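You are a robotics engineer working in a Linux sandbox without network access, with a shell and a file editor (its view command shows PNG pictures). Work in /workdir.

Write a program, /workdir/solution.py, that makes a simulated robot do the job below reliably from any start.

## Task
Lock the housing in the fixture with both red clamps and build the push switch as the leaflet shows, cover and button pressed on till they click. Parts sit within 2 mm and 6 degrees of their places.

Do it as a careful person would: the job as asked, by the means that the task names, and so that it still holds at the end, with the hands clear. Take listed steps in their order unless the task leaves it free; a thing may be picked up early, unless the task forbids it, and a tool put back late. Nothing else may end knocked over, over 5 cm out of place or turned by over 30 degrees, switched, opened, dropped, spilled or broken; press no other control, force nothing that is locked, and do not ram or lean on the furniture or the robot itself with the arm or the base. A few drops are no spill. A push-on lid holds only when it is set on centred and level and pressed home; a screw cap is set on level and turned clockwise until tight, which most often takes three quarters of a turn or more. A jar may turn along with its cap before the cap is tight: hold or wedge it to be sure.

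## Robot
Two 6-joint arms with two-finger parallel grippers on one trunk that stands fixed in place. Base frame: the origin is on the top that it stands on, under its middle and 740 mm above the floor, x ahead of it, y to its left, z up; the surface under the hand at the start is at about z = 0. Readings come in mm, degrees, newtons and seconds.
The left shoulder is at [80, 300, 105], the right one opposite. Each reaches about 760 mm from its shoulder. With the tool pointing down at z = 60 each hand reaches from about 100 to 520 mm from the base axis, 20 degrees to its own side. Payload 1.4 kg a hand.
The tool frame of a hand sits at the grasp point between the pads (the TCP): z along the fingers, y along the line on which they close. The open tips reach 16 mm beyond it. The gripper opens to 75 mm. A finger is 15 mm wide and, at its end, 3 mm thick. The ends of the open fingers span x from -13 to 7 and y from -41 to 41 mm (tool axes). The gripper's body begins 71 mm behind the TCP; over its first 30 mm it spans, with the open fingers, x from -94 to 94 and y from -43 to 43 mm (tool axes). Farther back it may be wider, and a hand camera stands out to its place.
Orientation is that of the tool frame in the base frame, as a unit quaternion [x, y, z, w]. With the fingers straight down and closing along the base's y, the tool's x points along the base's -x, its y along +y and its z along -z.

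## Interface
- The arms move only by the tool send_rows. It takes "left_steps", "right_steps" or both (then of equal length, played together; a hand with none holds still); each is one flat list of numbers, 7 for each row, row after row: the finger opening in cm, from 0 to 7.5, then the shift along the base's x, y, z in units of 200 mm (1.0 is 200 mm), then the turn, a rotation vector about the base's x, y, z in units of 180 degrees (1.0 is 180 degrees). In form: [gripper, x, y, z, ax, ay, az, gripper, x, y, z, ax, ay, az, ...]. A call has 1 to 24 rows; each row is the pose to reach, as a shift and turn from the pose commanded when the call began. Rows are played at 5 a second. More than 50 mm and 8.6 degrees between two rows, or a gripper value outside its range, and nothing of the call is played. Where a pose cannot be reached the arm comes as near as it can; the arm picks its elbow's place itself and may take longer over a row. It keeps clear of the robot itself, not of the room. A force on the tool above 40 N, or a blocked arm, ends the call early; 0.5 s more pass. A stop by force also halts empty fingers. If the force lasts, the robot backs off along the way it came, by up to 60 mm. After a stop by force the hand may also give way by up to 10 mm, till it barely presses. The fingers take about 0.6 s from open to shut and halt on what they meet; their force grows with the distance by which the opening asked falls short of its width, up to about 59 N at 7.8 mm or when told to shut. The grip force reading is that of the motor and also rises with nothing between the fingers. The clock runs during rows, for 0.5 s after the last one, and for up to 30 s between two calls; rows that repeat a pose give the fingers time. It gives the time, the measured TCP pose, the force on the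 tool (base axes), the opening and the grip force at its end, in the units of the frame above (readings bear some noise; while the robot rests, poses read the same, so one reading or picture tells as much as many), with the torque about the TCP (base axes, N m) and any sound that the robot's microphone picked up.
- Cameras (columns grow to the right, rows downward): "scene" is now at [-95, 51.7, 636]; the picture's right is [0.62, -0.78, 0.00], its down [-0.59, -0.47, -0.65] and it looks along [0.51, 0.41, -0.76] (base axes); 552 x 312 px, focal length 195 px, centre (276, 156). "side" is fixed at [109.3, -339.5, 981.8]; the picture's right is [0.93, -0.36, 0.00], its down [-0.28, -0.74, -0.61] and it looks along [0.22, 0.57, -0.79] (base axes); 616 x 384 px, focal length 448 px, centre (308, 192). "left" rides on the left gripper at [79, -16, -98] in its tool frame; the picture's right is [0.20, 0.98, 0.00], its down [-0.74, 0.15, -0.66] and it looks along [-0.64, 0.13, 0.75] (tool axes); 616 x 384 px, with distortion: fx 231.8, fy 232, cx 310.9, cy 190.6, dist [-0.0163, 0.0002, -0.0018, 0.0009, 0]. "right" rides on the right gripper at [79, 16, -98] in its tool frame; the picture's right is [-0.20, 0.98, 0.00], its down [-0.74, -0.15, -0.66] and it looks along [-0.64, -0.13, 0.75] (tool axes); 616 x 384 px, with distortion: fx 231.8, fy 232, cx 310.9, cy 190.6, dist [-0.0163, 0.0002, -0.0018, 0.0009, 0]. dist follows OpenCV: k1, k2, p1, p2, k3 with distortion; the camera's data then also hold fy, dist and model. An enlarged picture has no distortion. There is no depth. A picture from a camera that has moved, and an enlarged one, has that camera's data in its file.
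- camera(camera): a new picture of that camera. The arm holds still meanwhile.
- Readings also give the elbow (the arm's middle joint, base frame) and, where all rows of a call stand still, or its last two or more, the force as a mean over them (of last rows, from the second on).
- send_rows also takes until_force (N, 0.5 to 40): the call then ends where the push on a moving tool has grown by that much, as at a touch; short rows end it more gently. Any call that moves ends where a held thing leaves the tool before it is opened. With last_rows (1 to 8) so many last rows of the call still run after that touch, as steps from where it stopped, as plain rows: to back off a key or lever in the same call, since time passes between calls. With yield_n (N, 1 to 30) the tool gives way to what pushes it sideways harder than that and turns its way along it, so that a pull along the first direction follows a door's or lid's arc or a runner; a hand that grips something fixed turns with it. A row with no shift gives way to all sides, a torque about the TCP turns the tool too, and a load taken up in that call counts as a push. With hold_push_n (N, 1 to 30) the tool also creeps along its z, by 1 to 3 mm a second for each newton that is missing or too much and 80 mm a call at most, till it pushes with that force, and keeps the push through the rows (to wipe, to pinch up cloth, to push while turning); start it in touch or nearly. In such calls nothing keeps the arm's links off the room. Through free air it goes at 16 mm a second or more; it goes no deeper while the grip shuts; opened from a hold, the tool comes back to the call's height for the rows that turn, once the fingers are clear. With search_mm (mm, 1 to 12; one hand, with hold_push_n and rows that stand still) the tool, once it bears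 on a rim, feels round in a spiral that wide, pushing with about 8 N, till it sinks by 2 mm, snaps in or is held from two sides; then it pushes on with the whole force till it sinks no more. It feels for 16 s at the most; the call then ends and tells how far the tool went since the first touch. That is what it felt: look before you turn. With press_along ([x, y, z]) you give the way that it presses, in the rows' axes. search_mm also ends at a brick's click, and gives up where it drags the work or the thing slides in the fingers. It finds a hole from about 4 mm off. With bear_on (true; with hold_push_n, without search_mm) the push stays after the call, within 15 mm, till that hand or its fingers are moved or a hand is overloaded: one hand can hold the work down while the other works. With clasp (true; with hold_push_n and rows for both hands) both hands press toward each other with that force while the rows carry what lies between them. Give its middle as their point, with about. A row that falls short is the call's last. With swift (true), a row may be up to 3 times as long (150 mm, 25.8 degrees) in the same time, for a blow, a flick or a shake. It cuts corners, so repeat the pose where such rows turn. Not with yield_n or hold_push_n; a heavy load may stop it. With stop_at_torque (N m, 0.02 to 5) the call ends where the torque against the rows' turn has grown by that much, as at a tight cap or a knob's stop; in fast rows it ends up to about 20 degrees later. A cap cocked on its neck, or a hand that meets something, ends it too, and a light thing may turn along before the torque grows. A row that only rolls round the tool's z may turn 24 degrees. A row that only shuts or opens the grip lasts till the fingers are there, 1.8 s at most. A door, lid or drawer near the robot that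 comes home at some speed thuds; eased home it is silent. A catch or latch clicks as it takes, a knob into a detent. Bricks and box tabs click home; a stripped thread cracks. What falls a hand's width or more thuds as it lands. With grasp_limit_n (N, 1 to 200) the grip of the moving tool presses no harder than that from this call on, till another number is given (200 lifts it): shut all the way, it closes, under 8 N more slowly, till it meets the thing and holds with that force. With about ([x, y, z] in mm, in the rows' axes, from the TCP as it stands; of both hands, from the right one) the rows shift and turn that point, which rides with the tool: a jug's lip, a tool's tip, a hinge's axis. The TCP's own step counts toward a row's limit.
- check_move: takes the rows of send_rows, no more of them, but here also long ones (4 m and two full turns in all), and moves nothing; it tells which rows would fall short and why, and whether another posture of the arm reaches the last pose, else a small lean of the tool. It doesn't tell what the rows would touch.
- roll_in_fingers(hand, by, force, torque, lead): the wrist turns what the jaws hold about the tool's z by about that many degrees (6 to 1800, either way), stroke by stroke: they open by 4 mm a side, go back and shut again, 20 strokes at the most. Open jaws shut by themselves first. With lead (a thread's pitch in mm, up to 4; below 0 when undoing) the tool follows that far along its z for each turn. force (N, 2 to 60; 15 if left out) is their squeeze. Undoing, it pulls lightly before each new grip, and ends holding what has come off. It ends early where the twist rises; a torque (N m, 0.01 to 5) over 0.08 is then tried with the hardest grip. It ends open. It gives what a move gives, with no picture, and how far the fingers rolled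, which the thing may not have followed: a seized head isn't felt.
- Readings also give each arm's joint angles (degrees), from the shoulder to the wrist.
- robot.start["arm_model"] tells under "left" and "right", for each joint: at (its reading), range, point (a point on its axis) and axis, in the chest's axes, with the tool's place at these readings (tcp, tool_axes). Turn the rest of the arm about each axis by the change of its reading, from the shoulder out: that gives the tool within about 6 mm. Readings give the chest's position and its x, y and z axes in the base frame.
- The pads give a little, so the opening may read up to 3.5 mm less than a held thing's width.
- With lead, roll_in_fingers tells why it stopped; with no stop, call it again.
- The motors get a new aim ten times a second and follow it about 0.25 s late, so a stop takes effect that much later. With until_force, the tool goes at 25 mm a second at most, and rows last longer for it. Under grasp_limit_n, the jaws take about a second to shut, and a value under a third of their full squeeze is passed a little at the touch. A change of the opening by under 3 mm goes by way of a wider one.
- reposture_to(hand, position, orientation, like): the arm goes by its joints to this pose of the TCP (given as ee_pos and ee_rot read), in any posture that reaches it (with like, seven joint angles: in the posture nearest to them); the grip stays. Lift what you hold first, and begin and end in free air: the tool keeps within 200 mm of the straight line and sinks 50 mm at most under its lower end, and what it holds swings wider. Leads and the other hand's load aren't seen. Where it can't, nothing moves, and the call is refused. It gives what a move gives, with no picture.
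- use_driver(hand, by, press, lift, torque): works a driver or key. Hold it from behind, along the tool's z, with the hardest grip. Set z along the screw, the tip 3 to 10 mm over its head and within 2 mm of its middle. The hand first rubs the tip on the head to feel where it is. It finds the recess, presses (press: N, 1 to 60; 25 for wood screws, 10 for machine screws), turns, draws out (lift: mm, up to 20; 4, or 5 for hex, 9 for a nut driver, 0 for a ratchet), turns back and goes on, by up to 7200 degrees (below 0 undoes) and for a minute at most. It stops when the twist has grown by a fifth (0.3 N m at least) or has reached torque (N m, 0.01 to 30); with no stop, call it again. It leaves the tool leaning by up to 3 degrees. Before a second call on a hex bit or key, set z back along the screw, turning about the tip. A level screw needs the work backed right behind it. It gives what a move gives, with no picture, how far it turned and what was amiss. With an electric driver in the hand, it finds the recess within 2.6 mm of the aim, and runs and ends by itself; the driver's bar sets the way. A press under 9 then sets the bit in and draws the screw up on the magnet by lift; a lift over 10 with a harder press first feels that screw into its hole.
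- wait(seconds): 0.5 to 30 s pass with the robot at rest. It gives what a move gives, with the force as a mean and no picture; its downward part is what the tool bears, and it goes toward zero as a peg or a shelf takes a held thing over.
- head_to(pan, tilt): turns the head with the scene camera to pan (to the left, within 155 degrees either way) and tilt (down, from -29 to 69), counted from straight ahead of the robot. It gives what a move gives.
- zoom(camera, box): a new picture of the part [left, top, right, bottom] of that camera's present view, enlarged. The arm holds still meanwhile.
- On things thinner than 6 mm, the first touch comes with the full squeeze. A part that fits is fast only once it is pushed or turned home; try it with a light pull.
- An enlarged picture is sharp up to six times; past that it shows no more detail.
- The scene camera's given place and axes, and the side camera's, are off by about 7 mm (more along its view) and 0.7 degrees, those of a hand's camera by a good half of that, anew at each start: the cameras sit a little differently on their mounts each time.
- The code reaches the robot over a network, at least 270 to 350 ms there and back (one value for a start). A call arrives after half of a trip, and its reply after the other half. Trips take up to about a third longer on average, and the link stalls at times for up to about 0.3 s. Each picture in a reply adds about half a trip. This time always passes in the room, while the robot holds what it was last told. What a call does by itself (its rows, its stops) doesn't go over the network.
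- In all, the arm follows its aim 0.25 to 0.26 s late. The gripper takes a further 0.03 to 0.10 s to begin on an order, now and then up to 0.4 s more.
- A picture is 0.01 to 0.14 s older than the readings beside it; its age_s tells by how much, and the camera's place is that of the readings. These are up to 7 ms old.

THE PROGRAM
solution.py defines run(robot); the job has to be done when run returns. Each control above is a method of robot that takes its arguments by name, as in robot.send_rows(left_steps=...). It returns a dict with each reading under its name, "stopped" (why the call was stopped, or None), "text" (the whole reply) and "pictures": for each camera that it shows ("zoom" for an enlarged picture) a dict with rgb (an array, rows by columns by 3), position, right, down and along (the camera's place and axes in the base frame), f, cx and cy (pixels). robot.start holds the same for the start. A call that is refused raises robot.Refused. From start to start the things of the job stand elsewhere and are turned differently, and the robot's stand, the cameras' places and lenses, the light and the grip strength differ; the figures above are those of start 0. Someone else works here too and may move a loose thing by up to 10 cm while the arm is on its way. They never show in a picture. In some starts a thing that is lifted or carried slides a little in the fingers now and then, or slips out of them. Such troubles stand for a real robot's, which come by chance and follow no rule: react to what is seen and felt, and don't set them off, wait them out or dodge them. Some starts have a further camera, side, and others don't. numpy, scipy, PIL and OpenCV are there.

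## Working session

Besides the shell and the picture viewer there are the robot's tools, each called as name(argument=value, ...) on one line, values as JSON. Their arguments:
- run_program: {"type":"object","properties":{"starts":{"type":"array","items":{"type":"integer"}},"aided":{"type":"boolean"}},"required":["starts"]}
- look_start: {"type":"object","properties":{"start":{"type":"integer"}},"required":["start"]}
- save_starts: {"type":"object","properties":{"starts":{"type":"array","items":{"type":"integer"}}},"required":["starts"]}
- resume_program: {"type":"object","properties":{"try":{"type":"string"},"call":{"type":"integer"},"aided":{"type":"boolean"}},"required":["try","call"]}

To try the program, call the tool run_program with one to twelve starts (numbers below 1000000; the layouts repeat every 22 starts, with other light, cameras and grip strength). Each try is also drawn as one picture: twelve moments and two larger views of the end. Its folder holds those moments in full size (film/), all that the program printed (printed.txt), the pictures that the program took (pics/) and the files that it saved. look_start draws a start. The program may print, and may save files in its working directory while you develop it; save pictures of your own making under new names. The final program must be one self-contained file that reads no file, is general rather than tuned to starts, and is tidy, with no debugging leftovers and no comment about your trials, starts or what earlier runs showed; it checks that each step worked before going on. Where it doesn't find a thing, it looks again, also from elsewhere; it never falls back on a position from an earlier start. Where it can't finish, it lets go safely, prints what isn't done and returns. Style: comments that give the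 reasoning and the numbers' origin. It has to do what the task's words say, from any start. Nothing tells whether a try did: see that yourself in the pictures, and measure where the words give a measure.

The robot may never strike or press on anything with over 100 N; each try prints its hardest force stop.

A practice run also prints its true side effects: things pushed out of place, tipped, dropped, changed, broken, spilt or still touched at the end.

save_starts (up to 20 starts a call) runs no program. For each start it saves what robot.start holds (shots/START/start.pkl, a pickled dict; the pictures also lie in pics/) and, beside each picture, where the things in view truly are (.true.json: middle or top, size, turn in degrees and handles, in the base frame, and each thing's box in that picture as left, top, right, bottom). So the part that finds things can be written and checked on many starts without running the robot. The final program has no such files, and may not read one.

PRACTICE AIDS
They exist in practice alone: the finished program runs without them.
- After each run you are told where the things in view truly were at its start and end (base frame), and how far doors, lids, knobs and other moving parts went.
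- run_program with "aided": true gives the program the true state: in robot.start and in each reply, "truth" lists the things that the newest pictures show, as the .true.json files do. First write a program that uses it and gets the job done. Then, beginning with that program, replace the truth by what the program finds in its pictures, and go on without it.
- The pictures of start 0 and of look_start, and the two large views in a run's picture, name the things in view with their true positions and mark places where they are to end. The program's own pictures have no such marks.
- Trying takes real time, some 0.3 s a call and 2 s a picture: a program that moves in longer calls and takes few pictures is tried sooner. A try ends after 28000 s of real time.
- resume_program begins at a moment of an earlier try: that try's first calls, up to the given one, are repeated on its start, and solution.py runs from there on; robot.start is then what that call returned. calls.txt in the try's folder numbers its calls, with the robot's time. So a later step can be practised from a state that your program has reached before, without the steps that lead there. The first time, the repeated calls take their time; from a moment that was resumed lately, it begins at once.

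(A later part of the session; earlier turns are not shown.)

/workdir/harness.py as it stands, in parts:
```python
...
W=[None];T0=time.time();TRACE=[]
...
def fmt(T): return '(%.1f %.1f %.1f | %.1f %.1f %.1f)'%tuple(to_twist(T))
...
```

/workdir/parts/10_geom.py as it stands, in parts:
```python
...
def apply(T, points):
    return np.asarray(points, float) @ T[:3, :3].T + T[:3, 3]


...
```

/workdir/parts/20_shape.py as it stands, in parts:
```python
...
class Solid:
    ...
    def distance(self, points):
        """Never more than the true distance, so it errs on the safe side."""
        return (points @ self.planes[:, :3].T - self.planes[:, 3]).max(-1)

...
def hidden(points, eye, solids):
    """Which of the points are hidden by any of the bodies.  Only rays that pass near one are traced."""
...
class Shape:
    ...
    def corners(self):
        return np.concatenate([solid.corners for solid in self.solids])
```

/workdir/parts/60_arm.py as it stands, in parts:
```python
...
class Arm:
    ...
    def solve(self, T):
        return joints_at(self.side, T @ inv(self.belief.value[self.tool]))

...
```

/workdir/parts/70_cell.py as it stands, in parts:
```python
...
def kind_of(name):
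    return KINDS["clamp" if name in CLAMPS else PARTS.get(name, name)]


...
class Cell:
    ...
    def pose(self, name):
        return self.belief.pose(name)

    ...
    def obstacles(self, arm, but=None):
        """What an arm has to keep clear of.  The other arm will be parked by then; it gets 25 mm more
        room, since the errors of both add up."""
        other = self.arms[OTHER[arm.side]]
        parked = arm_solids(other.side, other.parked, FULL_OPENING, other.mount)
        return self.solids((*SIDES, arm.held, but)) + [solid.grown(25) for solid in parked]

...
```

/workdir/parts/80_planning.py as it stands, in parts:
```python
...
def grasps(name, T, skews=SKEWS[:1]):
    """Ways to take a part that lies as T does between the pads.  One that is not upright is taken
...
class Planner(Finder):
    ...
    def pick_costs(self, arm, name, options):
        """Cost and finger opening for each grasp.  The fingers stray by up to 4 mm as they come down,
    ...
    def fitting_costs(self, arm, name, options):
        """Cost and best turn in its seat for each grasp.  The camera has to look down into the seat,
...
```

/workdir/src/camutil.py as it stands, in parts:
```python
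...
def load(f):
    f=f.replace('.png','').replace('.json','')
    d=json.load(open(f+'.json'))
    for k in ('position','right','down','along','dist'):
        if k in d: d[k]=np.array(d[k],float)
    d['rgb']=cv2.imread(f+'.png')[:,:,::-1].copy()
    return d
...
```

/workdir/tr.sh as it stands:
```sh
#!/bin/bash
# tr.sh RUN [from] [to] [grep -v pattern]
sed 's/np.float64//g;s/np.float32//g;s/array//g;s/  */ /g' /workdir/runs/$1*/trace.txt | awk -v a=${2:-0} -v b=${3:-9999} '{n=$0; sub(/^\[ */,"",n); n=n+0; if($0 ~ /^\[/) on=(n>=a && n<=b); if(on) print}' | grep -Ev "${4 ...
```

```bash
cd /workdir && cat parts/30_models.py
```

```text
# ======================================================================================
# The things of the job.  Sizes were measured in close pictures of the hand cameras.
# Each frame has its origin under the middle of the thing.  In the built switch all are turned like
# the fixture: x from the left clamp to the right one, y to the back, where the teal sensor sits.
# ======================================================================================

NEST_FLOOR, NEST_TOP = 62.0, 68.7       # heights of the fixture's nest
HOUSING_TOP = 22.0
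CLAMP_PIVOT = 83.0                      # from the middle of the nest


def clamp_pose(end, angle):
    """Pose in the fixture of the left (end -1) or right (+1) clamp; it is open at 0 and shut at 90."""
    return upright(end * CLAMP_PIVOT, 0, -end * angle)


def clamp_shape():
    shape = Shape(1.5)
    shape.body(box(7.8, 29.6, 2), 78, 100.2, bevel=1.2, at=shift(y=-0.9))
    nose = [(-7.9, 9.8), (-7.9, -9.9), (-4.95, -26.7), (4.95, -26.7), (7.9, -9.9), (7.9, 9.8)]
    shape.slab([(x, y, 78) for x, y in nose], 6.0)
    return shape


def fixture_shape():
    shape = Shape(4.0)
    shape.body(box(330, 122, 8), 0, 12.2, bevel=0.5)
    shape.body(box(208, 104, 10), 50, 61.7, bevel=0.5)
    shape.body(box(146.5, 76, 6), 61.7, NEST_TOP, bevel=0.5)
    shape.pocket(box(132.8, 56.8, key=12.2), 1.5, shift(z=NEST_TOP))
    shape.body(box(32, 12, 2), 66.7, 78.7, bevel=1.5, at=shift(-30, 45))
    for y in (-1, 1):
        for x in (-1, 0, 1):
            shape.mark(disc(2.1, 12), shift(45 * x, 33.45 * y, 68.9))
        for x in (-1, 1):
            shape.mark(disc(4.05, 12), shift(92 * x, 40 * y, 62.3))
            shape.mark(disc(5, 12), shift(153 * x, 49.5 * y, 12.7))
    # Uprights, motor and cable get no edges; they only hide things and stand in the way.
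    for inner, outer in ((-104, -122), (104, 126)):
        shape.solids.append(hull([(x, y * half, z) for x in (inner, outer) for y in (-1, 1)
                                  for half, z in ((47, 0), (22, 67))]))
    shape.solids += [block((-104, 104), (-38, 38), (0, 50)), block((-182, -122), (-21, 21), (18, 61)),
                     block((-172, -143), (21, 84), (24, 56)), block((-166, -150), (84, 119), (0, 46))]
    return shape


def plates_shape():
    """The arms' base plates, in the base frame.  They are the landmarks for the head camera."""
    shape = Shape(2.5)
    for y in (-300, 300):
        shape.body(box(70, 200, 5), 0, 2, at=shift(60, y))
        for x, along in product((40, 80), (-90, -50, 50, 90)):
            shape.mark(disc(3.2, 12), shift(x, y + along, 1))
    return shape


def leaflet_shape():
    """An A3 sheet that leans back over its own foot."""
    shape = Shape(14.0)
    shape.slab([(-210, -96, 3), (210, -96, 3), (210, 51, 265), (-210, 51, 265)], 2.0)
    shape.slab([(-210, -96, 2), (210, -96, 2), (210, 96, 2), (-210, 96, 2)], 2.0)
    return shape


def housing_shape():
    shape = Shape(2.5)
    shape.body(box(132, 56, 2, key=12), 0, 8, bevel=0.5, foot=0.8)
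    shape.body(box(104, 56, 2), 8, 16, bevel=0.5)
    x, _, z = shape.samples[:, :3].T
    shape.samples = shape.samples[(np.abs(x) > 50) | (np.abs(z - 8) > 1)]       # the long sides are flush there
    shape.body(box(98, 50.3), 16, HOUSING_TOP, bevel=1.0)
    shape.pocket(box(26.8, 29.8, key=6.2), 1.0, shift(0, -7, HOUSING_TOP))
    shape.pocket(disc(6.4), 1.0, shift(0, 17, HOUSING_TOP))
    for x in (-1, 1):
        shape.pocket(box(22.8, 29.8, key=6.2), 1.0, shift(34 * x, -7, HOUSING_TOP))
        shape.pocket(box(22.8, 9.8), 1.0, shift(34 * x, 17, HOUSING_TOP))
        shape.mark(disc(2.65, 12), shift(59 * x, 18, 8.4))
    return shape


def contact_shape():
    shape = Shape(1.3)
    shape.body(box(26, 29, 0.7, key=6), 0, 25, bevel=0.6, foot=1.0)
    shape.body(disc(3.5, 16), 25, 39, bevel=0.5)
    for x in (-1, 1):
        shape.mark(box(5, 14), shift(9.5 * x, 2, 25.05))
    return shape


def terminal_shape():
    shape = Shape(1.3)
    shape.body(box(22, 29, 0.7, key=6), 0, 25, bevel=0.5, foot=1.1)
    for y in (-8, 0, 8):
        shape.mark(disc(3.05, 16), shift(2.1, y, 25))
        shape.mark(disc(1.75, 10), pose(rot_y(90), (11.4, y, 13.1)))
    return shape


def cord_grip_shape():
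    shape = Shape(1.2)
    shape.body(box(22, 9, 0.8), 0, 23.5, bevel=0.5, foot=1.0)
    for end in (-1, 1):
        shape.mark(disc(2.44, 12), shift(7.5 * end, 0, 24))
        shape.mark(disc(3.1, 16), pose(rot_x(90 * end), (0, -4.55 * end, 16.8)))
    return shape


def lamp_shape():
    shape = Shape(1.2)
    shape.body(disc(6), 0, 15.5, foot=0.75)
    shape.body(disc(6), 15.5, 30, bevel=1.0)
    shape.mark(disc(5), shift(z=30))
    shape.solids.append(column(0, 0, 3, 30, 32))        # the dome shows no edge
    return shape


def cover_shape():
    shape = Shape(2.2)
    shape.body(box(104, 56, 2), 0, 19, bevel=0.5)
    shape.mark(disc(7.05), shift(0, 17, 19))
    shape.mark(disc(4.7), shift(0, -7, 19))
    return shape


def button_shape():
    shape = Shape(1.5)
    shape.body(disc(12), 0, 15.3, bevel=2.5, foot=1.25)
    return shape


def lattice(xs, ys, zs):
    return np.array([(x, y, z) for x in np.linspace(*xs, 4) for y in np.linspace(*ys, 3) for z in zs], float)


class Kind:
    """What is known of a kind of thing.  Its tint (mean and spread of log red/green, log blue/green
    and log green, each less the bench's) shows at the coloured points; it looks the same after a
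    turn by its period (0 if it is round); the grain (mm) is the step of a first, coarse search;
    the size is that of the block by which it is gripped."""

    def __init__(self, shape, tint, spreads, coloured, period, grain, size=None):
        self.shape, self.sketch = shape, shape.thinned(250)
        self.tint, self.spreads, self.coloured = tint, spreads, coloured
        self.period, self.grain, self.size = period, grain, size
        self.corners = shape.corners[ConvexHull(shape.corners).vertices]
        self.radius = np.hypot(*self.corners[:, :2].T).max()

    def rests(self):
        """Its poses on a level surface: upright first, then on its sides and upside down.  The small
        keyed parts can also lie on their cut corner."""
        turns = [np.eye(3), rot_x(90), rot_x(180)] + [rot_y(90)] * (self.period > 0)
        turns += [rot_x(-90), rot_y(-90), *[rot_x(90) @ rot_z(45)] * int(self.radius < 25)] * (self.period == 360)
        body = self.shape.solids[0].middle
        return [pose(R, (*-(R @ body)[:2], -(self.corners @ R.T)[:, 2].min())) for R in turns]

    def leanings(self, steepest):
        """Its poses when tilted every way about its coloured middle, some 20 degrees apart."""
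        turns = []
        for tilt in np.arange(0, steepest + 1, 18):
            count = max(1, round(18 * np.sin(np.radians(tilt)))) if self.period else 1
            turns += [rot_z(way) @ rot_x(tilt) @ rot_z(-way) for way in np.linspace(0, 360, count, endpoint=False)]
        return [pose(R, -R @ self.coloured.mean(0)) for R in turns]


WHITE, RED = (0.14, -0.16, 0.55), (1.0, -0.12, -0.6)
SHEET = np.array([(x, -96 + 147 * t, 3 + 262 * t) for x in np.linspace(-195, 195, 7) for t in np.linspace(0.05, 0.95, 6)])
KINDS = {
    "fixture": Kind(fixture_shape(), (-0.95, -0.18, 0.17), (0.3, 0.08, 0.5), lattice((-40, -20), (43, 47), [76]), 360, 8),
    "leaflet": Kind(leaflet_shape(), WHITE, (0.05, 0.05, 0.5), SHEET, 360, 16),
    "clamp": Kind(clamp_shape(), RED, (0.3, 0.12, 0.5), lattice((-2, 2), (-12, 12), [83, 95]), 360, 2),
    "housing": Kind(housing_shape(), (0.12, -0.09, 0.1), (0.05, 0.05, 0.5),
                    lattice((-56, 56), (-24, 24), [7]), 360, 3, (132, 56, 16)),
    "contact unit": Kind(contact_shape(), (0.11, -0.09, -0.8), (0.08, 0.09, 0.4),
                         lattice((-9, 9), (-11, 11), [4, 14]), 360, 2, (26, 29, 25)),
    "orange terminal": Kind(terminal_shape(), (0.8, -0.6, -0.35), (0.17, 0.17, 0.5),
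                            lattice((-8, 8), (-11, 11), [4, 20]), 360, 2, (22, 29, 25)),
    "green terminal": Kind(terminal_shape(), (-0.47, -0.6, -0.05), (0.15, 0.15, 0.5),
                           lattice((-8, 8), (-11, 11), [4, 20]), 360, 2, (22, 29, 25)),
    "cord grip": Kind(cord_grip_shape(), (0.14, -0.14, 0.3), (0.05, 0.05, 0.35),
                      lattice((-8, 8), (-2, 2), [4, 20]), 180, 1.5, (22, 9, 23.5)),
    "lamp": Kind(lamp_shape(), (0.48, -1.05, 0.15), (0.14, 0.35, 0.4),
                 lattice((-2, 2), (-2, 2), [21, 28]), 0, 1.5, (11.6, 11.6, 32)),
    "cover": Kind(cover_shape(), WHITE, (0.05, 0.05, 0.3), lattice((-46, 46), (-23, 23), [4, 15]), 360, 3, (104, 56, 19)),
    "button": Kind(button_shape(), RED, (0.3, 0.12, 0.5), lattice((-7, 7), (-6, 6), [4, 11]), 0, 2, (24, 24, 14)),
}
```

```bash
cd /workdir && cat > h10.py <<'EOF'
from lib import *
import harness,time
class Dummy: n=0
harness.W[0]=Dummy();harness.TRACE.append(sys.stdout)
np.set_printoptions(linewidth=200,suppress=True,precision=1)
job=pickle.load(open('runs/055_start148/cp_367.pkl','rb'));arm=job.arms['left'];arm.in_step=True
name='lamp'
print(fmt(inv(job.pose('fixture'))@job.pose(name)),fmt(job.pose('fixture')),fmt(job.pose('leaflet')))
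for n in PARTS: print(n,fmt(job.pose(n)))
O=grasps(name,job.pose(name))
p,op=job.pick_costs(arm,name,O);f=job.fitting_costs(arm,name,O)[0]
solids=job.obstacles(arm,name)
body = apply(job.pose(name), kind_of(name).corners[::2])
for k in np.argsort(p)[:15]:
    T=job.pose(name)@O[k].T
    print(k,round(p[k],1),round(f[k],1),op[k],fmt(T),arm.solve(T),hidden(body, apply(T, arm.mount[:3, 3]), solids).mean())
for i,s in enumerate(solids):
    d=s.distance(body).min()
    if d<40: print(i,d,apply(inv(job.pose('fixture')),s.corners).min(0),apply(inv(job.pose('fixture')),s.corners).max(0))
EOF
python3 h10.py; ls runs/055_start148/fits | tr '\n' ' ' | cut -c1-900; grep -n "" runs/035_start16/trace.txt | grep -A16 "378\] choice" | cut -c1-200; grep -E "choice lamp|SETBACK" runs/050_start104/trace.txt | cut -c1-200
```

```text
(-192.4 13.3 0.5 | 0.2 0.1 130.1) (315.5 137.1 0.0 | -0.2 -0.1 -135.0) (450.3 -128.8 0.0 | -0.0 -0.0 -103.3)
housing (315.7 137.0 62.2 | 0.0 -0.5 -135.2)
contact unit (310.8 142.2 68.8 | -0.4 0.1 -135.0)
orange terminal (334.7 166.1 68.1 | -0.5 0.0 -135.1)
green terminal (286.7 118.0 68.9 | -0.2 -0.3 -135.1)
first cord grip (351.8 148.9 69.7 | 0.0 -0.9 -135.2)
second cord grip (303.5 101.0 70.1 | -0.3 0.1 44.6)
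lamp (461.1 263.6 0.0 | 0.0 0.0 -4.9)
cover (155.0 -112.6 0.1 | -0.0 -0.1 -107.8)
button (182.3 -240.1 0.0 | -0.0 0.0 5.6)
26 23.8 inf 20.0 (462.2 265.2 36.2 | 79.0 -151.6 6.9) [  3.3  43.  -22.  -15.1  -8.   51.6] 0.7407407407407407
15 31.0 1.9 32.0 (461.1 263.6 35.4 | 39.0 -175.7 -0.0) [ -2.1  40.  -19.1 -21.1  -0.3  27.4] 1.0
2 inf 1.9 0.0 (455.4 264.1 36.3 | 6.5 149.9 -1.7) [ -4.9  13.3  22.6 -66.1  -0.4   0.2] 1.0
0 inf inf 0.0 (452.4 264.4 34.5 | 5.6 129.9 -2.6) [ -4.9   2.6  46.6 -99.3  -0.4   0.2] 0.9259259259259259
4 inf 0.8 0.0 (459.1 263.8 36.2 | 7.3 169.9 -0.6) [ -4.9  30.7  -5.3 -35.6  -0.4   0.2] 1.0
5 inf 1.2 0.0 (461.1 263.6 35.4 | -7.8 -179.8 -0.0) [ -4.9  41.7 -22.  -19.8  -0.4   0.2] 1.0
6 inf inf 0.0 (463.0 263.5 36.2 | -7.3 -169.8 -0.7) [ -4.9  55.5 -44.3  -1.4  -0.4   0.2] 0.9259259259259259
1 inf inf 0.0 (453.8 264.3 35.7 | 6.0 139.9 -2.2) [ -4.9   6.9  35.  -82.   -0.4   0.2] 1.0
7 inf inf 0.0 (464.9 263.3 36.5 | -6.9 -159.9 -1.2) [ -4.9  74.3 -76.2  21.7  -0.4   0.2] 0.6296296296296297
8 inf inf 0.0 (466.7 263.1 36.3 | -6.5 -149.9 -1.7) [ -4.9  77.8 -76.2  28.3  -0.4   0.2] 0.14814814814814814
10 inf inf 0.0 (453.1 259.9 34.5 | -28.3 127.5 13.2) [-14.9   6.7  40.1 -89.5  29.2  28.4] 1.0
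9 inf inf 0.0 (468.4 263.0 35.7 | -6.0 -139.9 -2.2) [ -4.9  81.4 -76.2  34.7  -0.4   0.2] 0.0
11 inf inf 0.0 (454.4 260.5 35.7 | -30.5 137.2 11.1) [-11.9  10.2  30.  -74.3  22.5  30.1] 1.0
12 inf 2.1 0.0 (455.9 261.2 36.3 | -32.6 146.9 8.8) [ -9.1  15.5  19.2 -60.6  16.   30.5] 1.0
13 inf 1.4 0.0 (457.5 262.0 36.5 | -34.8 156.5 6.1) [ -6.4  22.3   7.6 -47.5  10.   30.1] 1.0
12 21.49247270691518 [-165.  -61.   -0.] [165.   61.   12.2]
19 4.421624416619238 [-182.  -21.   18.] [-122.   21.   61.]
20 14.421624416619238 [-172.   21.   24.] [-143.   84.   56.]
034.jpg 036.jpg 038.jpg 040.jpg 081.jpg 084.jpg 093.jpg 096.jpg 099.jpg 102.jpg 104.jpg 106.jpg 108.jpg 112.jpg 114.jpg 117.jpg 124.jpg 126.jpg 128.jpg 135.jpg 138.jpg 141.jpg 143.jpg 147.jpg 150.jpg 152.jpg 158.jpg 167.jpg 170.jpg 172.jpg 176.jpg 178.jpg 181.jpg 184.jpg 191.jpg 193.jpg 196.jpg 199.jpg 205.jpg 207.jpg 211.jpg 213.jpg 217.jpg 219.jpg 221.jpg 228.jpg 231.jpg 234.jpg 245.jpg 247.jpg 249.jpg 254.jpg 262.jpg 264.jpg 267.jpg 270.jpg 272.jpg 274.jpg 281.jpg 283.jpg 287.jpg 290.jpg 293.jpg 297.jpg 300.jpg 307.jpg 309.jpg 311.jpg 314.jpg 316.jpg 318.jpg 320.jpg 322.jpg 326.jpg 328.jpg 332.jpg 334.jpg 337.jpg 340.jpg 347.jpg 349.jpg 351.jpg 354.jpg 356.jpg 358.jpg 361.jpg 363.jpg 367.jpg 369.jpg 371.jpg 381.jpg 389.jpg 397.jpg 404.jpg 413.jpg 418.jpg 424.jpg 430.jpg 436.jpg 443.jpg 450.jpg 
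440:[378] choice lamp 3.4 ('left', '(0.0 0.0 35.4 | 46.6 -173.9 -0.0)', '(0.0 0.0 0.0 | 0.0 0.0 0.0)', np.float64(32.0))
441:[378]    route left [ -2.  39. -23. -17.  -0.  31.] 2 0.3s
442:[380]    fit lamp sup 0.00 mer 0.00 L0 f1389 off (0.0 0.0 0.0 | 0.0 0.0 0.0) sig 4.1 5.0 0.2s
443:[380] SETBACK the lamp is not where it was 
444:[381] ADVANCE lamp clock 947.5
445:[381] FIND lamp
446:[381]    route left [ -8.  30. -27.  -9.   0. -57.] 1 0.1s
447:[383] inspect lamp [461. 266.  24.] 1 (np.float64(0.6), np.float64(0.88), np.float64(1.47), '(461.6 262.8 -2.8 | -0.3 -0.5 -5.4)')
448:[383] inspect lamp [463. 261.   7.] 2 (np.float64(0.64), np.float64(0.84), np.float64(0.0), '(461.2 263.3 29.5 | 118.7 133.0 -1.2)')
449:[383] FOUND lamp (460.0 264.1 -0.0 | -0.0 -0.0 -4.6)
450:[383] ADVANCE lamp clock 951.6
451:[383] choice lamp 7.5 ('left', '(0.0 0.0 35.4 | 46.6 -173.9 -0.0)', '(0.0 0.0 0.0 | 0.0 0.0 0.0)', np.float64(32.0))
452:[383]    route left [ -2.  39. -23. -17.   0.  28.] 2 0.4s
453:[385]    fit lamp sup 0.00 mer 0.00 L0 f1389 off (0.0 0.0 0.0 | 0.0 0.0 0.0) sig 4.4 6.9 0.3s
454:[385] SETBACK the lamp is not where it was 
455:[386] ADVANCE lamp clock 963.0
456:[386] FIND lamp
[ 90] SETBACK the left arm reports: stopped in row 4 (left hand): the held thing left the tool; the commanded pose is now the measured one 
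[138] SETBACK the housing is not to be found 
[204] SETBACK the housing is not to be found 
[239] SETBACK the right arm reports: stopped in row 10 (right hand): the arm was blocked; the commanded pose is now the measured one 
[241] SETBACK the right arm reports: leant on 
[243] SETBACK the right arm reports: leant on 
[245] SETBACK the right arm reports: stopped in row 7 (right hand): the arm was blocked; the commanded pose is now the measured one 
[247] SETBACK the right arm reports: leant on 
[249] SETBACK the right arm reports: leant on 
[251] SETBACK the right arm reports: leant on 
[253] SETBACK the right arm reports: leant on 
[255] SETBACK the right arm reports: leant on 
[257] SETBACK the right arm reports: leant on 
[259] SETBACK the right arm reports: leant on 
[261] SETBACK the right arm reports: leant on 
[263] SETBACK the right arm reports: leant on 
[265] SETBACK the right arm reports: leant on 
[267] SETBACK the right arm reports: leant on 
[269] SETBACK the right arm reports: leant on 
[271] SETBACK the right arm reports: leant on 
[273] SETBACK the right arm reports: leant on 
[275] SETBACK the right arm reports: leant on 
[275] SETBACK the housing is not to be found 
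```

View /workdir/runs/055_start148/film.png

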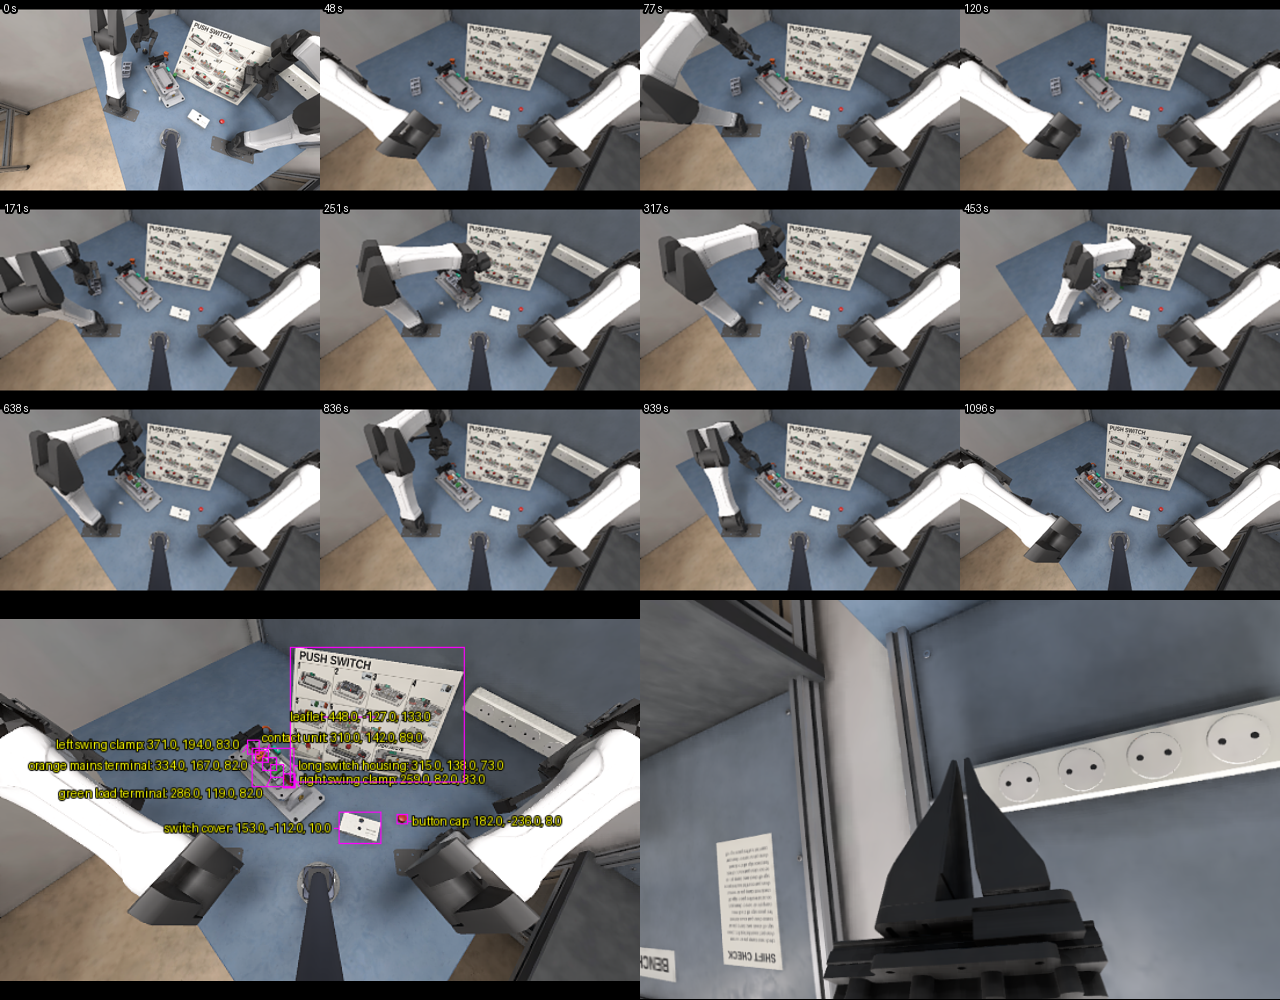

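```bash
cd /workdir && cat parts/60_arm.py
```

```text
# ======================================================================================
# Moving one arm.  Paths are planned in the joint angles that the arm is believed to truly have.
# ======================================================================================

BACKLASH = np.array([0.19, 0.07, 0, 0, 0.1, 0.07])      # degrees that a link trails its motor
FRICTION = np.array([[-0.3, -1.1, -0.6, -0.75, -0.67, -0.45],     # degrees that a motor trails its command,
                     [0.27, 0.65, 0.75, 0.55, 0.67, 0.53]])        # when its angle falls and when it rises
CLOSE = 300                                             # mm from a shoulder
STIFFNESS = 0.5                                         # N for each mm that the command lies below a touch


class Setback(Exception):
    """A step did not work out.  Things may have changed, so look again before going on."""


class Barred(Setback):
    """The robot would not go that near to its own body.  Nothing has moved."""


class Blocked(Setback):
    """The arm has met something."""


class Arm:
    def __init__(self, robot, side, belief):
        self.robot, self.side, self.belief = robot, side, belief
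        self.tool, self.camera = side + " tool", side + " camera"
        self.command = self.motors(robot.start)
        self.mount = inv(tool_frame(side, self.command)) @ View(robot.start["pictures"][side]).given
        belief.add_arm(side, self.command, self.mount)
        self.grip = self.opening = FULL_OPENING
        self.lag = FRICTION + [-BACKLASH, BACKLASH]
        self.in_step = False        # whether the robot's commanded pose is known exactly
        self.held, self.width = None, 0.0       # the part between the fingers
        self.parked = np.r_[self.command[0], FOLDED[1:]]
        self.sounds, self.force = [], 0.0       # what was heard, and the last upward force on the tool

    @property
    def joints(self):
        read = self.belief.read[self.side]
        return read + self.belief.bias(self.side, read)

    @property
    def T(self):
        return self.belief.pose(self.tool)

    def solve(self, T):
        return joints_at(self.side, T @ inv(self.belief.value[self.tool]))

    @property
    def offsets(self):
        return self.belief.value[self.side][:6]

    def is_parked(self):
        return norm(self.belief.read[self.side] - self.parked) < 6

    def room(self, joints):
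        return joint_room(joints - self.offsets)

    def guard(self, joints, opening):
        """Distance of the hand from where the robot refuses to take it; that goes by the joint readings."""
        frames, balls = link_frames(self.side, joints - self.offsets), hand_balls(opening, self.mount)
        hand, upper_arm = carried(frames[-1], balls), (frames[1][:, None, :3, 3], frames[2][:, None, :3, 3], UPPER_ARM_GUARD)
        return np.min([(off_segment(hand, a, b) - balls[:, 3]).min(1) - radius for a, b, radius in (*GUARDS, upper_arm)], 0)

    def motors(self, reply):
        """The joint readings are rounded, so they give the hand's turn and the TCP reading its place."""
        q, sign = reply[self.side + "_joint angles"], SIDES[self.side]
        rough = tool_frame(self.side, [-sign * q[0], q[1], q[3] - 90, q[4] - 90, sign * (q[5] - 90), sign * q[6]])
        return joints_at(self.side, pose(rough[:3, :3], reply[self.side + "_ee_pos"]))

    def passed(self, motor_path):
        """The links follow their motors through the backlash."""
        links = self.belief.read[self.side]
        for motors in motor_path:
            links = np.clip(links, motors - BACKLASH, motors + BACKLASH)
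        self.belief.arm_moved(self.side, links)

    def rows(self, commands):
        origin, rows, turn = tool_frame(self.side, self.command), [], np.zeros(3)
        for T in tool_frame(self.side, commands):
            last, turn = turn, Rotation.from_matrix(T[:3, :3] @ origin[:3, :3].T).as_rotvec() / np.pi
            if norm(turn - last) > 1:       # past half a turn, keep going the same way round
                turn -= 2 * unit(turn)
            rows += [self.grip / 10, *(T - origin)[:3, 3] / 200, *turn]
        return {self.side + "_steps": [float(v) for v in rows]}

    def send(self, commands, **options):
        """Play joint commands as rows.  Gives the motors' angles at the end.  Near its guards the robot
        is asked first, because a move that it cuts short leaves the commanded pose unknown."""
        commands = np.array(commands)
        if self.in_step and (commands != self.command).any() and self.guard(commands + self.offsets, self.grip).min() < 15:
            if "robot's body" in self.robot.check_move(**self.rows(commands[::-1 - len(commands) // 24][::-1]))["text"]:
                raise Barred(f"the {self.side} arm would come too near to the robot's body")
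        for first in range(0, len(commands), 24):
            reply = self.robot.send_rows(**self.rows(commands[first:first + 24]), **options)
            self.command = commands[first:first + 24][-1]
            self.opening, self.force = reply[self.side + "_opening"], reply[self.side + "_wrist_force"][2]
            self.sounds += [line for line in reply["text"].splitlines() if line.startswith("heard")]
            trouble = reply["stopped"] or next((words for words in ("out of reach", "leant on") if words in reply["text"]), None)
            if trouble:
                self.command, self.in_step = self.motors(reply), False
                self.passed([self.command])
                met = any(words in trouble for words in ("force", "blocked", "leant on"))
                raise (Blocked if met else Setback)(f"the {self.side} arm reports: {trouble}")
        return self.motors(reply)

    def get_in_step(self):
        """Rows count from the commanded pose, which is not told.  This sets it outright, in free air.
        Close to its body the robot refuses that; the guess then has to serve for the way out."""
        if not self.in_step:
            T = tool_frame(self.side, self.command)
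            with suppress(self.robot.Refused):
                reply = self.robot.reposture_to(hand=self.side, position=T[:3, 3].tolist(),
                                                orientation=Rotation.from_matrix(T[:3, :3]).as_quat().tolist())
                self.passed([self.motors(reply)])
                self.in_step = True

    def lead_to(self, commands, command):
        """Append steps up to a command, none over 8 degrees or 35 mm (25 mm with a load).  With the
        arm nearly stretched they shrink to a third, or the hand goes on creeping for seconds after them."""
        way = np.linspace(commands[-1], np.clip(command, JOINT_LOW - 2, JOINT_HIGH + 2), 33)
        tools = tool_frame(self.side, way)
        lengths = np.linalg.norm(np.diff(tools[:, :3, 3], axis=0), axis=1) / (25 if self.held else 35)
        turns = np.degrees(Rotation.from_matrix(tools[1:, :3, :3] @ tools[:-1, :3, :3].transpose(0, 2, 1)).magnitude()) / 8
        slowing = np.interp(way[1:, 2], (STRETCHED - 10, STRETCHED + 10), (3, 1))
        steps = np.r_[0, np.cumsum(np.max([lengths, turns, np.abs(np.diff(way[:, 2])) / 8], 0) * slowing + 1e-6)]
        shares = np.interp(np.linspace(0, steps[-1], int(np.ceil(steps[-1])) + 1), steps, np.linspace(0, 1, 33))
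        commands += [way[0] + share * (way[-1] - way[0]) for share in shares[1:]]

    def follow(self, path, touching=False):
        """Go along joint angles.  Each joint's command leads it by the lag that its friction causes in
        that direction; the lags are learnt from free moves."""
        start = at = self.belief.read[self.side]
        goals, run, commands = start + np.array(path) - self.joints, np.zeros(6), [self.command]
        goals += self.belief.bias(self.side, start) - self.belief.bias(self.side, goals)
        for goal in goals:
            step = np.where(np.abs(goal - at) > 0.04, goal - at, 0)
            at, run = at + step, np.where(step * run < 0, step, run + step)
            led = at + self.lag[(step > 0).astype(int), range(6)]
            held = np.clip(commands[-1], *(at + 0.6 * self.lag))        # well short of slipping
            self.lead_to(commands, np.where(step != 0, led, held))
        motors = self.send(commands[1:] + commands[-1:] * 2)
        self.passed(goals - goals[-1] + motors if norm(goals[-1] - start) > 3 and not touching else [motors])
        if not touching and norm(np.diff(tool_frame(self.side, [motors, goals[-1]])[:, :3, 3], axis=0)) > 20:
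            self.relax()
            raise Blocked(f"something is in the {self.side} arm's way")
        lag = np.clip(self.command - self.belief.read[self.side], *(2 * FRICTION + [-BACKLASH, BACKLASH]))
        for j in np.flatnonzero((np.abs(run) > 1) & (np.abs(run) < 20) & (not touching)):
            self.lag[int(run[j] > 0), j] += 0.25 * (lag[j] - self.lag[int(run[j] > 0), j])

    def nudge(self, change):
        """Turn some joints by a little.  A joint that sticks is asked for more each time, starting from
        less than its usual lag, because it cannot be stopped once it slips."""
        at, way = self.belief.read[self.side], np.sign(change)
        lead = way * np.maximum(way * (self.command - at), 0.8 * way * self.lag[(way > 0).astype(int), range(6)])
        commands = [self.command]
        self.lead_to(commands, np.where(way != 0, at + change + lead, self.command))
        self.passed([self.send(commands[1:] + commands[-1:] * 2)])

    def line(self, *poses, step=8.0):
        """Joint angles along straight lines from the present pose through the given ones."""
        path = []
        for A, B in zip((self.T, *poses), poses):
            twist = to_twist(inv(A) @ B)
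            count = int(np.ceil(max(norm(twist[:3]) / step, norm(twist[3:]) / 4, 0.1)))
            path += [A @ from_twist(twist * t) for t in np.linspace(0, 1, count + 1)[1:]]
        return self.solve(np.array(path))

    def move(self, *poses, step=8.0, touching=False):
        path = self.line(*poses, step=step)
        if self.room(path).min() < -0.8:
            raise Setback(f"a move is beyond the {self.side} arm's joints")
        self.follow(path, touching=touching)

    def way_out(self, *poses):
        """A path as nearly along the lines as the joints allow, with 5 degrees to spare while the command is in doubt."""
        spare = 0 if self.in_step else 5
        motors = np.clip(self.line(*poses) - self.offsets, JOINT_LOW + spare, JOINT_HIGH - spare)
        return np.r_[[self.joints], motors + self.offsets]

    def withdraw(self, *poses):
        self.follow(self.way_out(*poses), touching=True)

    def settle(self, T, within=0.5, height=1.5, point=(0, 0, TIP)):
        """Come to rest with a point of the tool where T puts it, within so many mm across and in
        height.  Friction leaves each joint that moves about 0.2 degrees off, so the last corrections
        use only the shoulder, for height, and the wrist, whose levers are short.
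        Gives whether it had to move."""
        fine = [1, 3, 4, 5]
        for attempt in range(12):
            *links, tool = link_frames(self.side, self.joints)
            axes = np.array([link[:3, axis] for link, axis in zip(links, JOINT_AXES)])
            levers = np.radians(np.cross(axes, apply(tool, point) - [link[:3, 3] for link in links]))
            turn = Rotation.from_matrix(T[:3, :3] @ self.T[:3, :3].T).as_rotvec(degrees=True)
            change = np.zeros(6)
            change[fine] = np.linalg.solve(np.c_[levers, axes @ T[:3, 2]][fine].T,
                                           np.r_[apply(T, point) - apply(self.T, point), turn @ T[:3, 2]])
            if norm(turn - change @ axes) > 1.0 + 0.1 * attempt or np.abs(change).max() > 2:
                self.move(T, step=15)
                continue
            reach = np.maximum(np.linalg.norm(levers, axis=1), 1.0)
            change[np.abs(change) * reach < np.array([1, height, 1, within, within, within]) * (1 + 0.08 * attempt)] = 0
            if not change.any():
                break
            self.nudge(change)
        return attempt > 0

    def dip(self, point):
        """The turn of the joints that lowers a point by 1 mm.  The shoulder is about level with the work,
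        so it does that alone, and the joints that would stir the point sideways can stay stuck."""
        return np.eye(6)[1] * np.degrees(1 / (norm((point - shoulder(self.side))[:2]) - 20))

    def sink(self, joints):
        """The like for the fingertips down at the bench.  Close to the shoulder the elbow has to help,
        or they would swing inward."""
        tip, *moved = tool_frame(self.side, joints + np.eye(6)[:3] * [[0], [1], [1]])[:, :3] @ (0, 0, TIP, 1)
        if reach_of(tip) > CLOSE:
            return self.dip(tip)
        return np.r_[0, np.linalg.lstsq((moved - tip).T, (0, 0, -1), rcond=None)[0], 0, 0, 0]

    def relax(self):
        """Stop pushing."""
        self.follow([self.joints], touching=True)

    def set_fingers(self, opening, **options):
        self.grip = float(np.clip(opening, 0, FULL_OPENING))
        self.passed([self.send([self.command] * 3, **options)])

    def picture(self, points=None):
        """A view of the hand camera, enlarged on the points if they are given."""
        lens, zoom = self.robot.start["pictures"][self.side], 1
        height, width = lens["rgb"].shape[:2]
        if points is not None:
            seen = apply(inv(self.belief.pose(self.camera)), points)
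            uv = np.clip(lens["f"] * seen[:, :2] / np.maximum(seen[:, 2:], 1) + (lens["cx"], lens["cy"]), 0, (width, height))
            zoom = min(6, *((width, height) / (np.ptp(uv, axis=0) + 1)))
        if zoom < 1.1:
            view = View(self.robot.camera(camera=self.side)["pictures"][self.side])
        else:
            half = np.array([width, height]) / zoom / 2
            middle = np.clip((uv.min(0) + uv.max(0)) / 2, half, (width, height) - half)
            view = View(self.robot.zoom(camera=self.side, box=np.r_[middle - half, middle + half].tolist())["pictures"]["zoom"])
        self.passed([joints_at(self.side, view.given @ inv(self.mount))])
        view.camera, view.T = self.camera, self.belief.pose(self.camera)
        return view
```

```bash
cd /workdir && W=210 ./tr.sh 055_start145 139 260 | head -80; grep -l "" runs/*/trace.txt | while read f; do s=$(echo $f | sed 's/.*start//; s/\/.*//; s/_.*//'); if [ $((s % 22)) -eq 13 ]; then echo $f; grep -E "choice orange|stroke orange|FOUND orange|END" $f | head -8 | cut -c1-160; fi; done
```

```text
[139] seat contact unit (-0.1 0.3 -0.2 | -0.4 -0.2 0.2)
[139] ADVANCE orange terminal clock 284.1
[139] choice orange terminal 15.7 ('left', '(0.0 8.7 30.5 | 97.5 97.5 -45.5)', '(0.0 0.0 0.0 | 0.0 0.0 0.0)', (42.0))
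[139] stroke orange terminal -4.804742079524646 ('left', '(661.2 439.1 38.2 | -110.9 106.1 -22.8)', ([ 17., 63., -55., -38., -2., 76.]), ([-98.67, -35.91, 0. ]), ([23.07, -7.84, 24.9 ]))
[144] SETBACK something is in the left arm's way 
[145] ADVANCE orange terminal clock 311.1
[145] choice orange terminal 15.1 ('left', '(0.0 7.3 29.3 | 104.1 104.1 -37.9)', '(0.1 -1.8 0.1 | -9.2 0.0 7.7)', (48.0))
[145] stroke orange terminal -4.503165691556148 ('left', '(675.9 432.1 39.0 | 4.9 140.6 12.4)', ([ 11., 65., -58., -47., 1., -15.]), ([-105., 0., 0.]), ([ 19.74, -21.12, 27.22]))
[148] SETBACK the orange terminal is not where it was 
[148] ADVANCE orange terminal clock 323.7
[151] ADVANCE orange terminal clock 335.9
[151] choice orange terminal 25.1 ('left', '(-8.7 7.3 12.5 | 83.7 39.0 39.0)', '(0.0 0.0 0.0 | 0.0 0.0 0.0)', (44.0))
[151] stroke orange terminal -4.3150548726064795 ('left', '(657.1 408.0 36.0 | -138.4 75.7 -32.7)', ([ 15., 50., -29., -52., -2., 108.]), ([-105., 0., 0.]), ([-11.71, -22.79, 20.82]))
[154] SETBACK something is in the left arm's way 
[154] ADVANCE orange terminal clock 347.2
[154] choice orange terminal 25.2 ('left', '(-8.7 7.3 12.5 | 83.7 39.0 39.0)', '(0.0 0.0 0.0 | 0.0 0.0 0.0)', (44.0))
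[154] stroke orange terminal -4.22917268764808 ('left', '(657.2 408.4 36.1 | 69.2 137.8 25.1)', ([ 6., 63., -55., -37., 2., -60.]), ([-105., 0., 0.]), ([-11.86, -22.77, 21.25]))
[158] SETBACK the orange terminal is not where it was 
[158] ADVANCE orange terminal clock 362.7
[159] ADVANCE orange terminal clock 362.7
[159] choice orange terminal 27.0 ('left', '(-8.7 7.3 12.5 | 83.7 39.0 39.0)', '(-0.1 -1.5 0.1 | -7.7 0.0 -9.2)', (50.0))
[159] stroke orange terminal -3.989900329684774 ('left', '(678.4 402.3 35.2 | -84.9 114.7 -24.0)', ([ 14., 55., -37., -59., -3., 60.]), ([-105., 0., 0.]), ([-12.71, -18.09, 26.27]))
[164] SETBACK something is in the left arm's way 
[164] ADVANCE orange terminal clock 385.4
[164] choice orange terminal 27.0 ('left', '(-8.7 7.3 12.5 | 83.7 39.0 39.0)', '(-0.1 -1.5 0.1 | -7.7 0.0 -9.2)', (50.0))
[164] stroke orange terminal -3.5708164195275156 ('left', '(674.9 391.8 31.4 | -103.7 79.5 -48.8)', ([ 14., 45., 1., -103., -4., 94.]), ([-105., 0., 0.]), ([-12.26, -21.87, 16.95]))
[170] raked (1.0 -3.4 5.0 | 1.9 0.6 -0.1) -1.6 (669.9 390.7 31.5 | -103.3 79.7 -48.9) (669.9 390.7 31.5 | -103.3 79.7 -48.9)
[171] ADVANCE orange terminal clock 401.7
[173] ADVANCE orange terminal clock 404.8
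[173] choice orange terminal 23.0 ('left', '(-9.5 3.9 12.5 | 77.6 54.3 54.3)', '(0.0 0.0 0.0 | 0.0 0.0 0.0)', (44.0))
[173] stroke orange terminal -1.1987762085630127 ('left', '(580.1 399.4 36.1 | -121.6 121.1 -8.6)', ([ 16., 59., -54., -16., -1., 75.]), ([-42.29, 15.39, 0. ]), ([ -9.77, -17.41, 21.9 ]))
[180] raked (8.0 -18.6 -10.2 | 4.5 2.4 0.3) 2.2 (586.2 400.5 35.6 | -122.2 121.7 -8.6) (586.2 400.5 35.6 | -122.2 121.7 -8.6)
[181] ADVANCE orange terminal clock 428.6
[182] ADVANCE orange terminal clock 428.6
[182] choice orange terminal 23.1 ('left', '(-9.5 3.9 12.5 | 77.6 54.3 54.3)', '(0.0 0.0 0.0 | 0.0 0.0 0.0)', (44.0))
[182] stroke orange terminal -0.9156391934687023 ('left', '(571.1 414.5 36.1 | -123.4 119.1 -8.4)', ([ 18., 59., -52., -16., -1., 74.]), ([-30., 0., 0.]), ([ -9.78, -16.57, 27.82]))
[188] raked (1.0 -23.4 -6.8 | 5.7 1.3 -0.4) 1.4 (575.0 417.7 36.1 | -123.6 119.1 -8.6) (575.0 417.7 36.1 | -123.6 119.1 -8.6)
[189] ADVANCE orange terminal clock 449.8
[190] ADVANCE orange terminal clock 449.8
[190] choice orange terminal 23.0 ('left', '(-9.5 3.9 12.5 | 77.6 54.3 54.3)', '(0.0 0.0 0.0 | 0.0 0.0 0.0)', (44.0))
[190] stroke orange terminal -0.5696502196205141 ('left', '(554.9 385.3 35.5 | 157.8 -86.5 0.0)', ([ 15., 56., -47., -8., -0., 108.]), ([-37.5 , 64.95, 0. ]), ([ -9.21, -20.2 , -4.06]))
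[196] raked (10.0 -5.5 -2.0 | 0.8 1.8 0.7) 4.3 (551.1 395.5 35.3 | 157.7 -86.3 -1.0) (556.1 386.9 35.3 | 157.7 -86.3 -1.0)
[197] ADVANCE orange terminal clock 470.4
[199] ADVANCE orange terminal clock 472.3
[199] choice orange terminal 22.9 ('left', '(-9.5 3.9 12.5 | 77.6 54.3 54.3)', '(0.0 0.0 0.0 | 0.0 0.0 0.0)', (44.0))
[199] stroke orange terminal inf False
[208] closed 24.3 25.0 25.0
[210] ADVANCE orange terminal clock 494.0
[216] ADVANCE orange terminal clock 507.4
[218] ADVANCE orange terminal clock 510.2
[218] choice orange terminal 13.8 ('left', '(-9.5 -0.0 16.4 | 0.0 110.0 0.0)', '(0.0 0.0 0.0 | 0.0 0.0 0.0)', (48.0))
[218] stroke orange terminal inf False
[227] closed 28.0 29.0 29.0
[229] ADVANCE orange terminal clock 527.7
[237] ADVANCE orange terminal clock 544.2
[237] choice orange terminal 1.4 ('left', '(-0.0 -2.0 32.2 | -122.0 122.0 10.7)', '(0.0 0.0 0.0 | 0.0 0.0 0.0)', (42.0))
[247] closed 21.0 22.0 22.0
[249] ADVANCE orange terminal clock 563.3
runs/014_start13/trace.txt
runs/015_start13/trace.txt
runs/017_start13/trace.txt
runs/030_start13/trace.txt
[ 33] FOUND orange terminal (652.4 437.0 -0.0 | -0.0 -0.0 54.5)
[343] END clock 928.8
runs/045_start57/trace.txt
[167] choice orange terminal 15.6 ('left', '(0.0 8.7 30.5 | 97.5 97.5 -45.5)', '(0.0 0.0 0.0 | 0.0 0.0 0.0)', np.float64(42.0))
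[167] stroke orange terminal -4.815414156459525 ('left', '(659.7 440.0 38.2 | -111.0 106.0 -22.8)', array([ 18.,  62., -54., -39.,  -2.,  76.]), array([-98.67, 
[173] choice orange terminal 15.6 ('left', '(0.0 8.7 30.5 | 97.5 97.5 -45.5)', '(0.0 0.0 0.0 | 0.0 0.0 0.0)', np.float64(42.0))
[173] stroke orange terminal -4.489904570609721 ('left', '(673.4 432.5 39.0 | 4.8 140.6 12.4)', array([ 11.,  63., -55., -48.,   1., -15.]), array([-105.,    0.
[179] FOUND orange terminal (633.7 425.1 0.1 | 0.0 0.0 53.1)
[179] choice orange terminal 13.2 ('left', '(0.0 7.3 31.7 | 104.1 104.1 -37.9)', '(0.0 0.0 0.0 | 0.0 0.0 0.0)', np.float64(42.0))
[185] FOUND orange terminal (626.8 423.1 0.1 | 0.0 -0.0 53.1)
[185] choice orange terminal 14.2 ('left', '(-0.0 2.0 29.9 | 122.0 -122.0 10.7)', '(-0.5 1.9 0.2 | 9.7 1.3 13.9)', np.float64(50.0))
runs/049_start79/trace.txt
[167] choice orange terminal 15.7 ('left', '(0.0 8.7 30.5 | 97.5 97.5 -45.5)', '(0.0 0.0 0.0 | 0.0 0.0 0.0)', np.float64(42.0))
[167] stroke orange terminal -4.805942475453326 ('left', '(661.6 439.1 38.2 | -110.9 106.1 -22.8)', array([ 17.,  63., -54., -39.,  -3.,  76.]), array([-98.67, 
[177] FOUND orange terminal (589.3 403.0 -0.0 | 0.0 -0.0 54.0)
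[177] choice orange terminal 11.9 ('left', '(0.0 5.7 32.3 | 110.4 110.4 -29.6)', '(0.0 0.0 0.0 | 0.0 0.0 0.0)', np.float64(42.0))
[197] choice orange terminal 1.5 ('left', '(2.0 -0.0 32.2 | -179.3 0.0 15.7)', '(0.0 0.0 0.0 | 0.0 0.0 0.0)', np.float64(48.0))
[442] END clock 1111.9
runs/055_start145/trace.txt
[139] choice orange terminal 15.7 ('left', '(0.0 8.7 30.5 | 97.5 97.5 -45.5)', '(0.0 0.0 0.0 | 0.0 0.0 0.0)', np.float64(42.0))
[139] stroke orange terminal -4.804742079524646 ('left', '(661.2 439.1 38.2 | -110.9 106.1 -22.8)', array([ 17.,  63., -55., -38.,  -2.,  76.]), array([-98.67, 
[145] choice orange terminal 15.1 ('left', '(0.0 7.3 29.3 | 104.1 104.1 -37.9)', '(0.1 -1.8 0.1 | -9.2 0.0 7.7)', np.float64(48.0))
[145] stroke orange terminal -4.503165691556148 ('left', '(675.9 432.1 39.0 | 4.9 140.6 12.4)', array([ 11.,  65., -58., -47.,   1., -15.]), array([-105.,    0.
[151] FOUND orange terminal (634.6 401.9 11.1 | -47.8 80.6 48.4)
[151] choice orange terminal 25.1 ('left', '(-8.7 7.3 12.5 | 83.7 39.0 39.0)', '(0.0 0.0 0.0 | 0.0 0.0 0.0)', np.float64(44.0))
[151] stroke orange terminal -4.3150548726064795 ('left', '(657.1 408.0 36.0 | -138.4 75.7 -32.7)', array([ 15.,  50., -29., -52.,  -2., 108.]), array([-105.,  
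[154] choice orange terminal 25.2 ('left', '(-8.7 7.3 12.5 | 83.7 39.0 39.0)', '(0.0 0.0 0.0 | 0.0 0.0 0.0)', np.float64(44.0))
```

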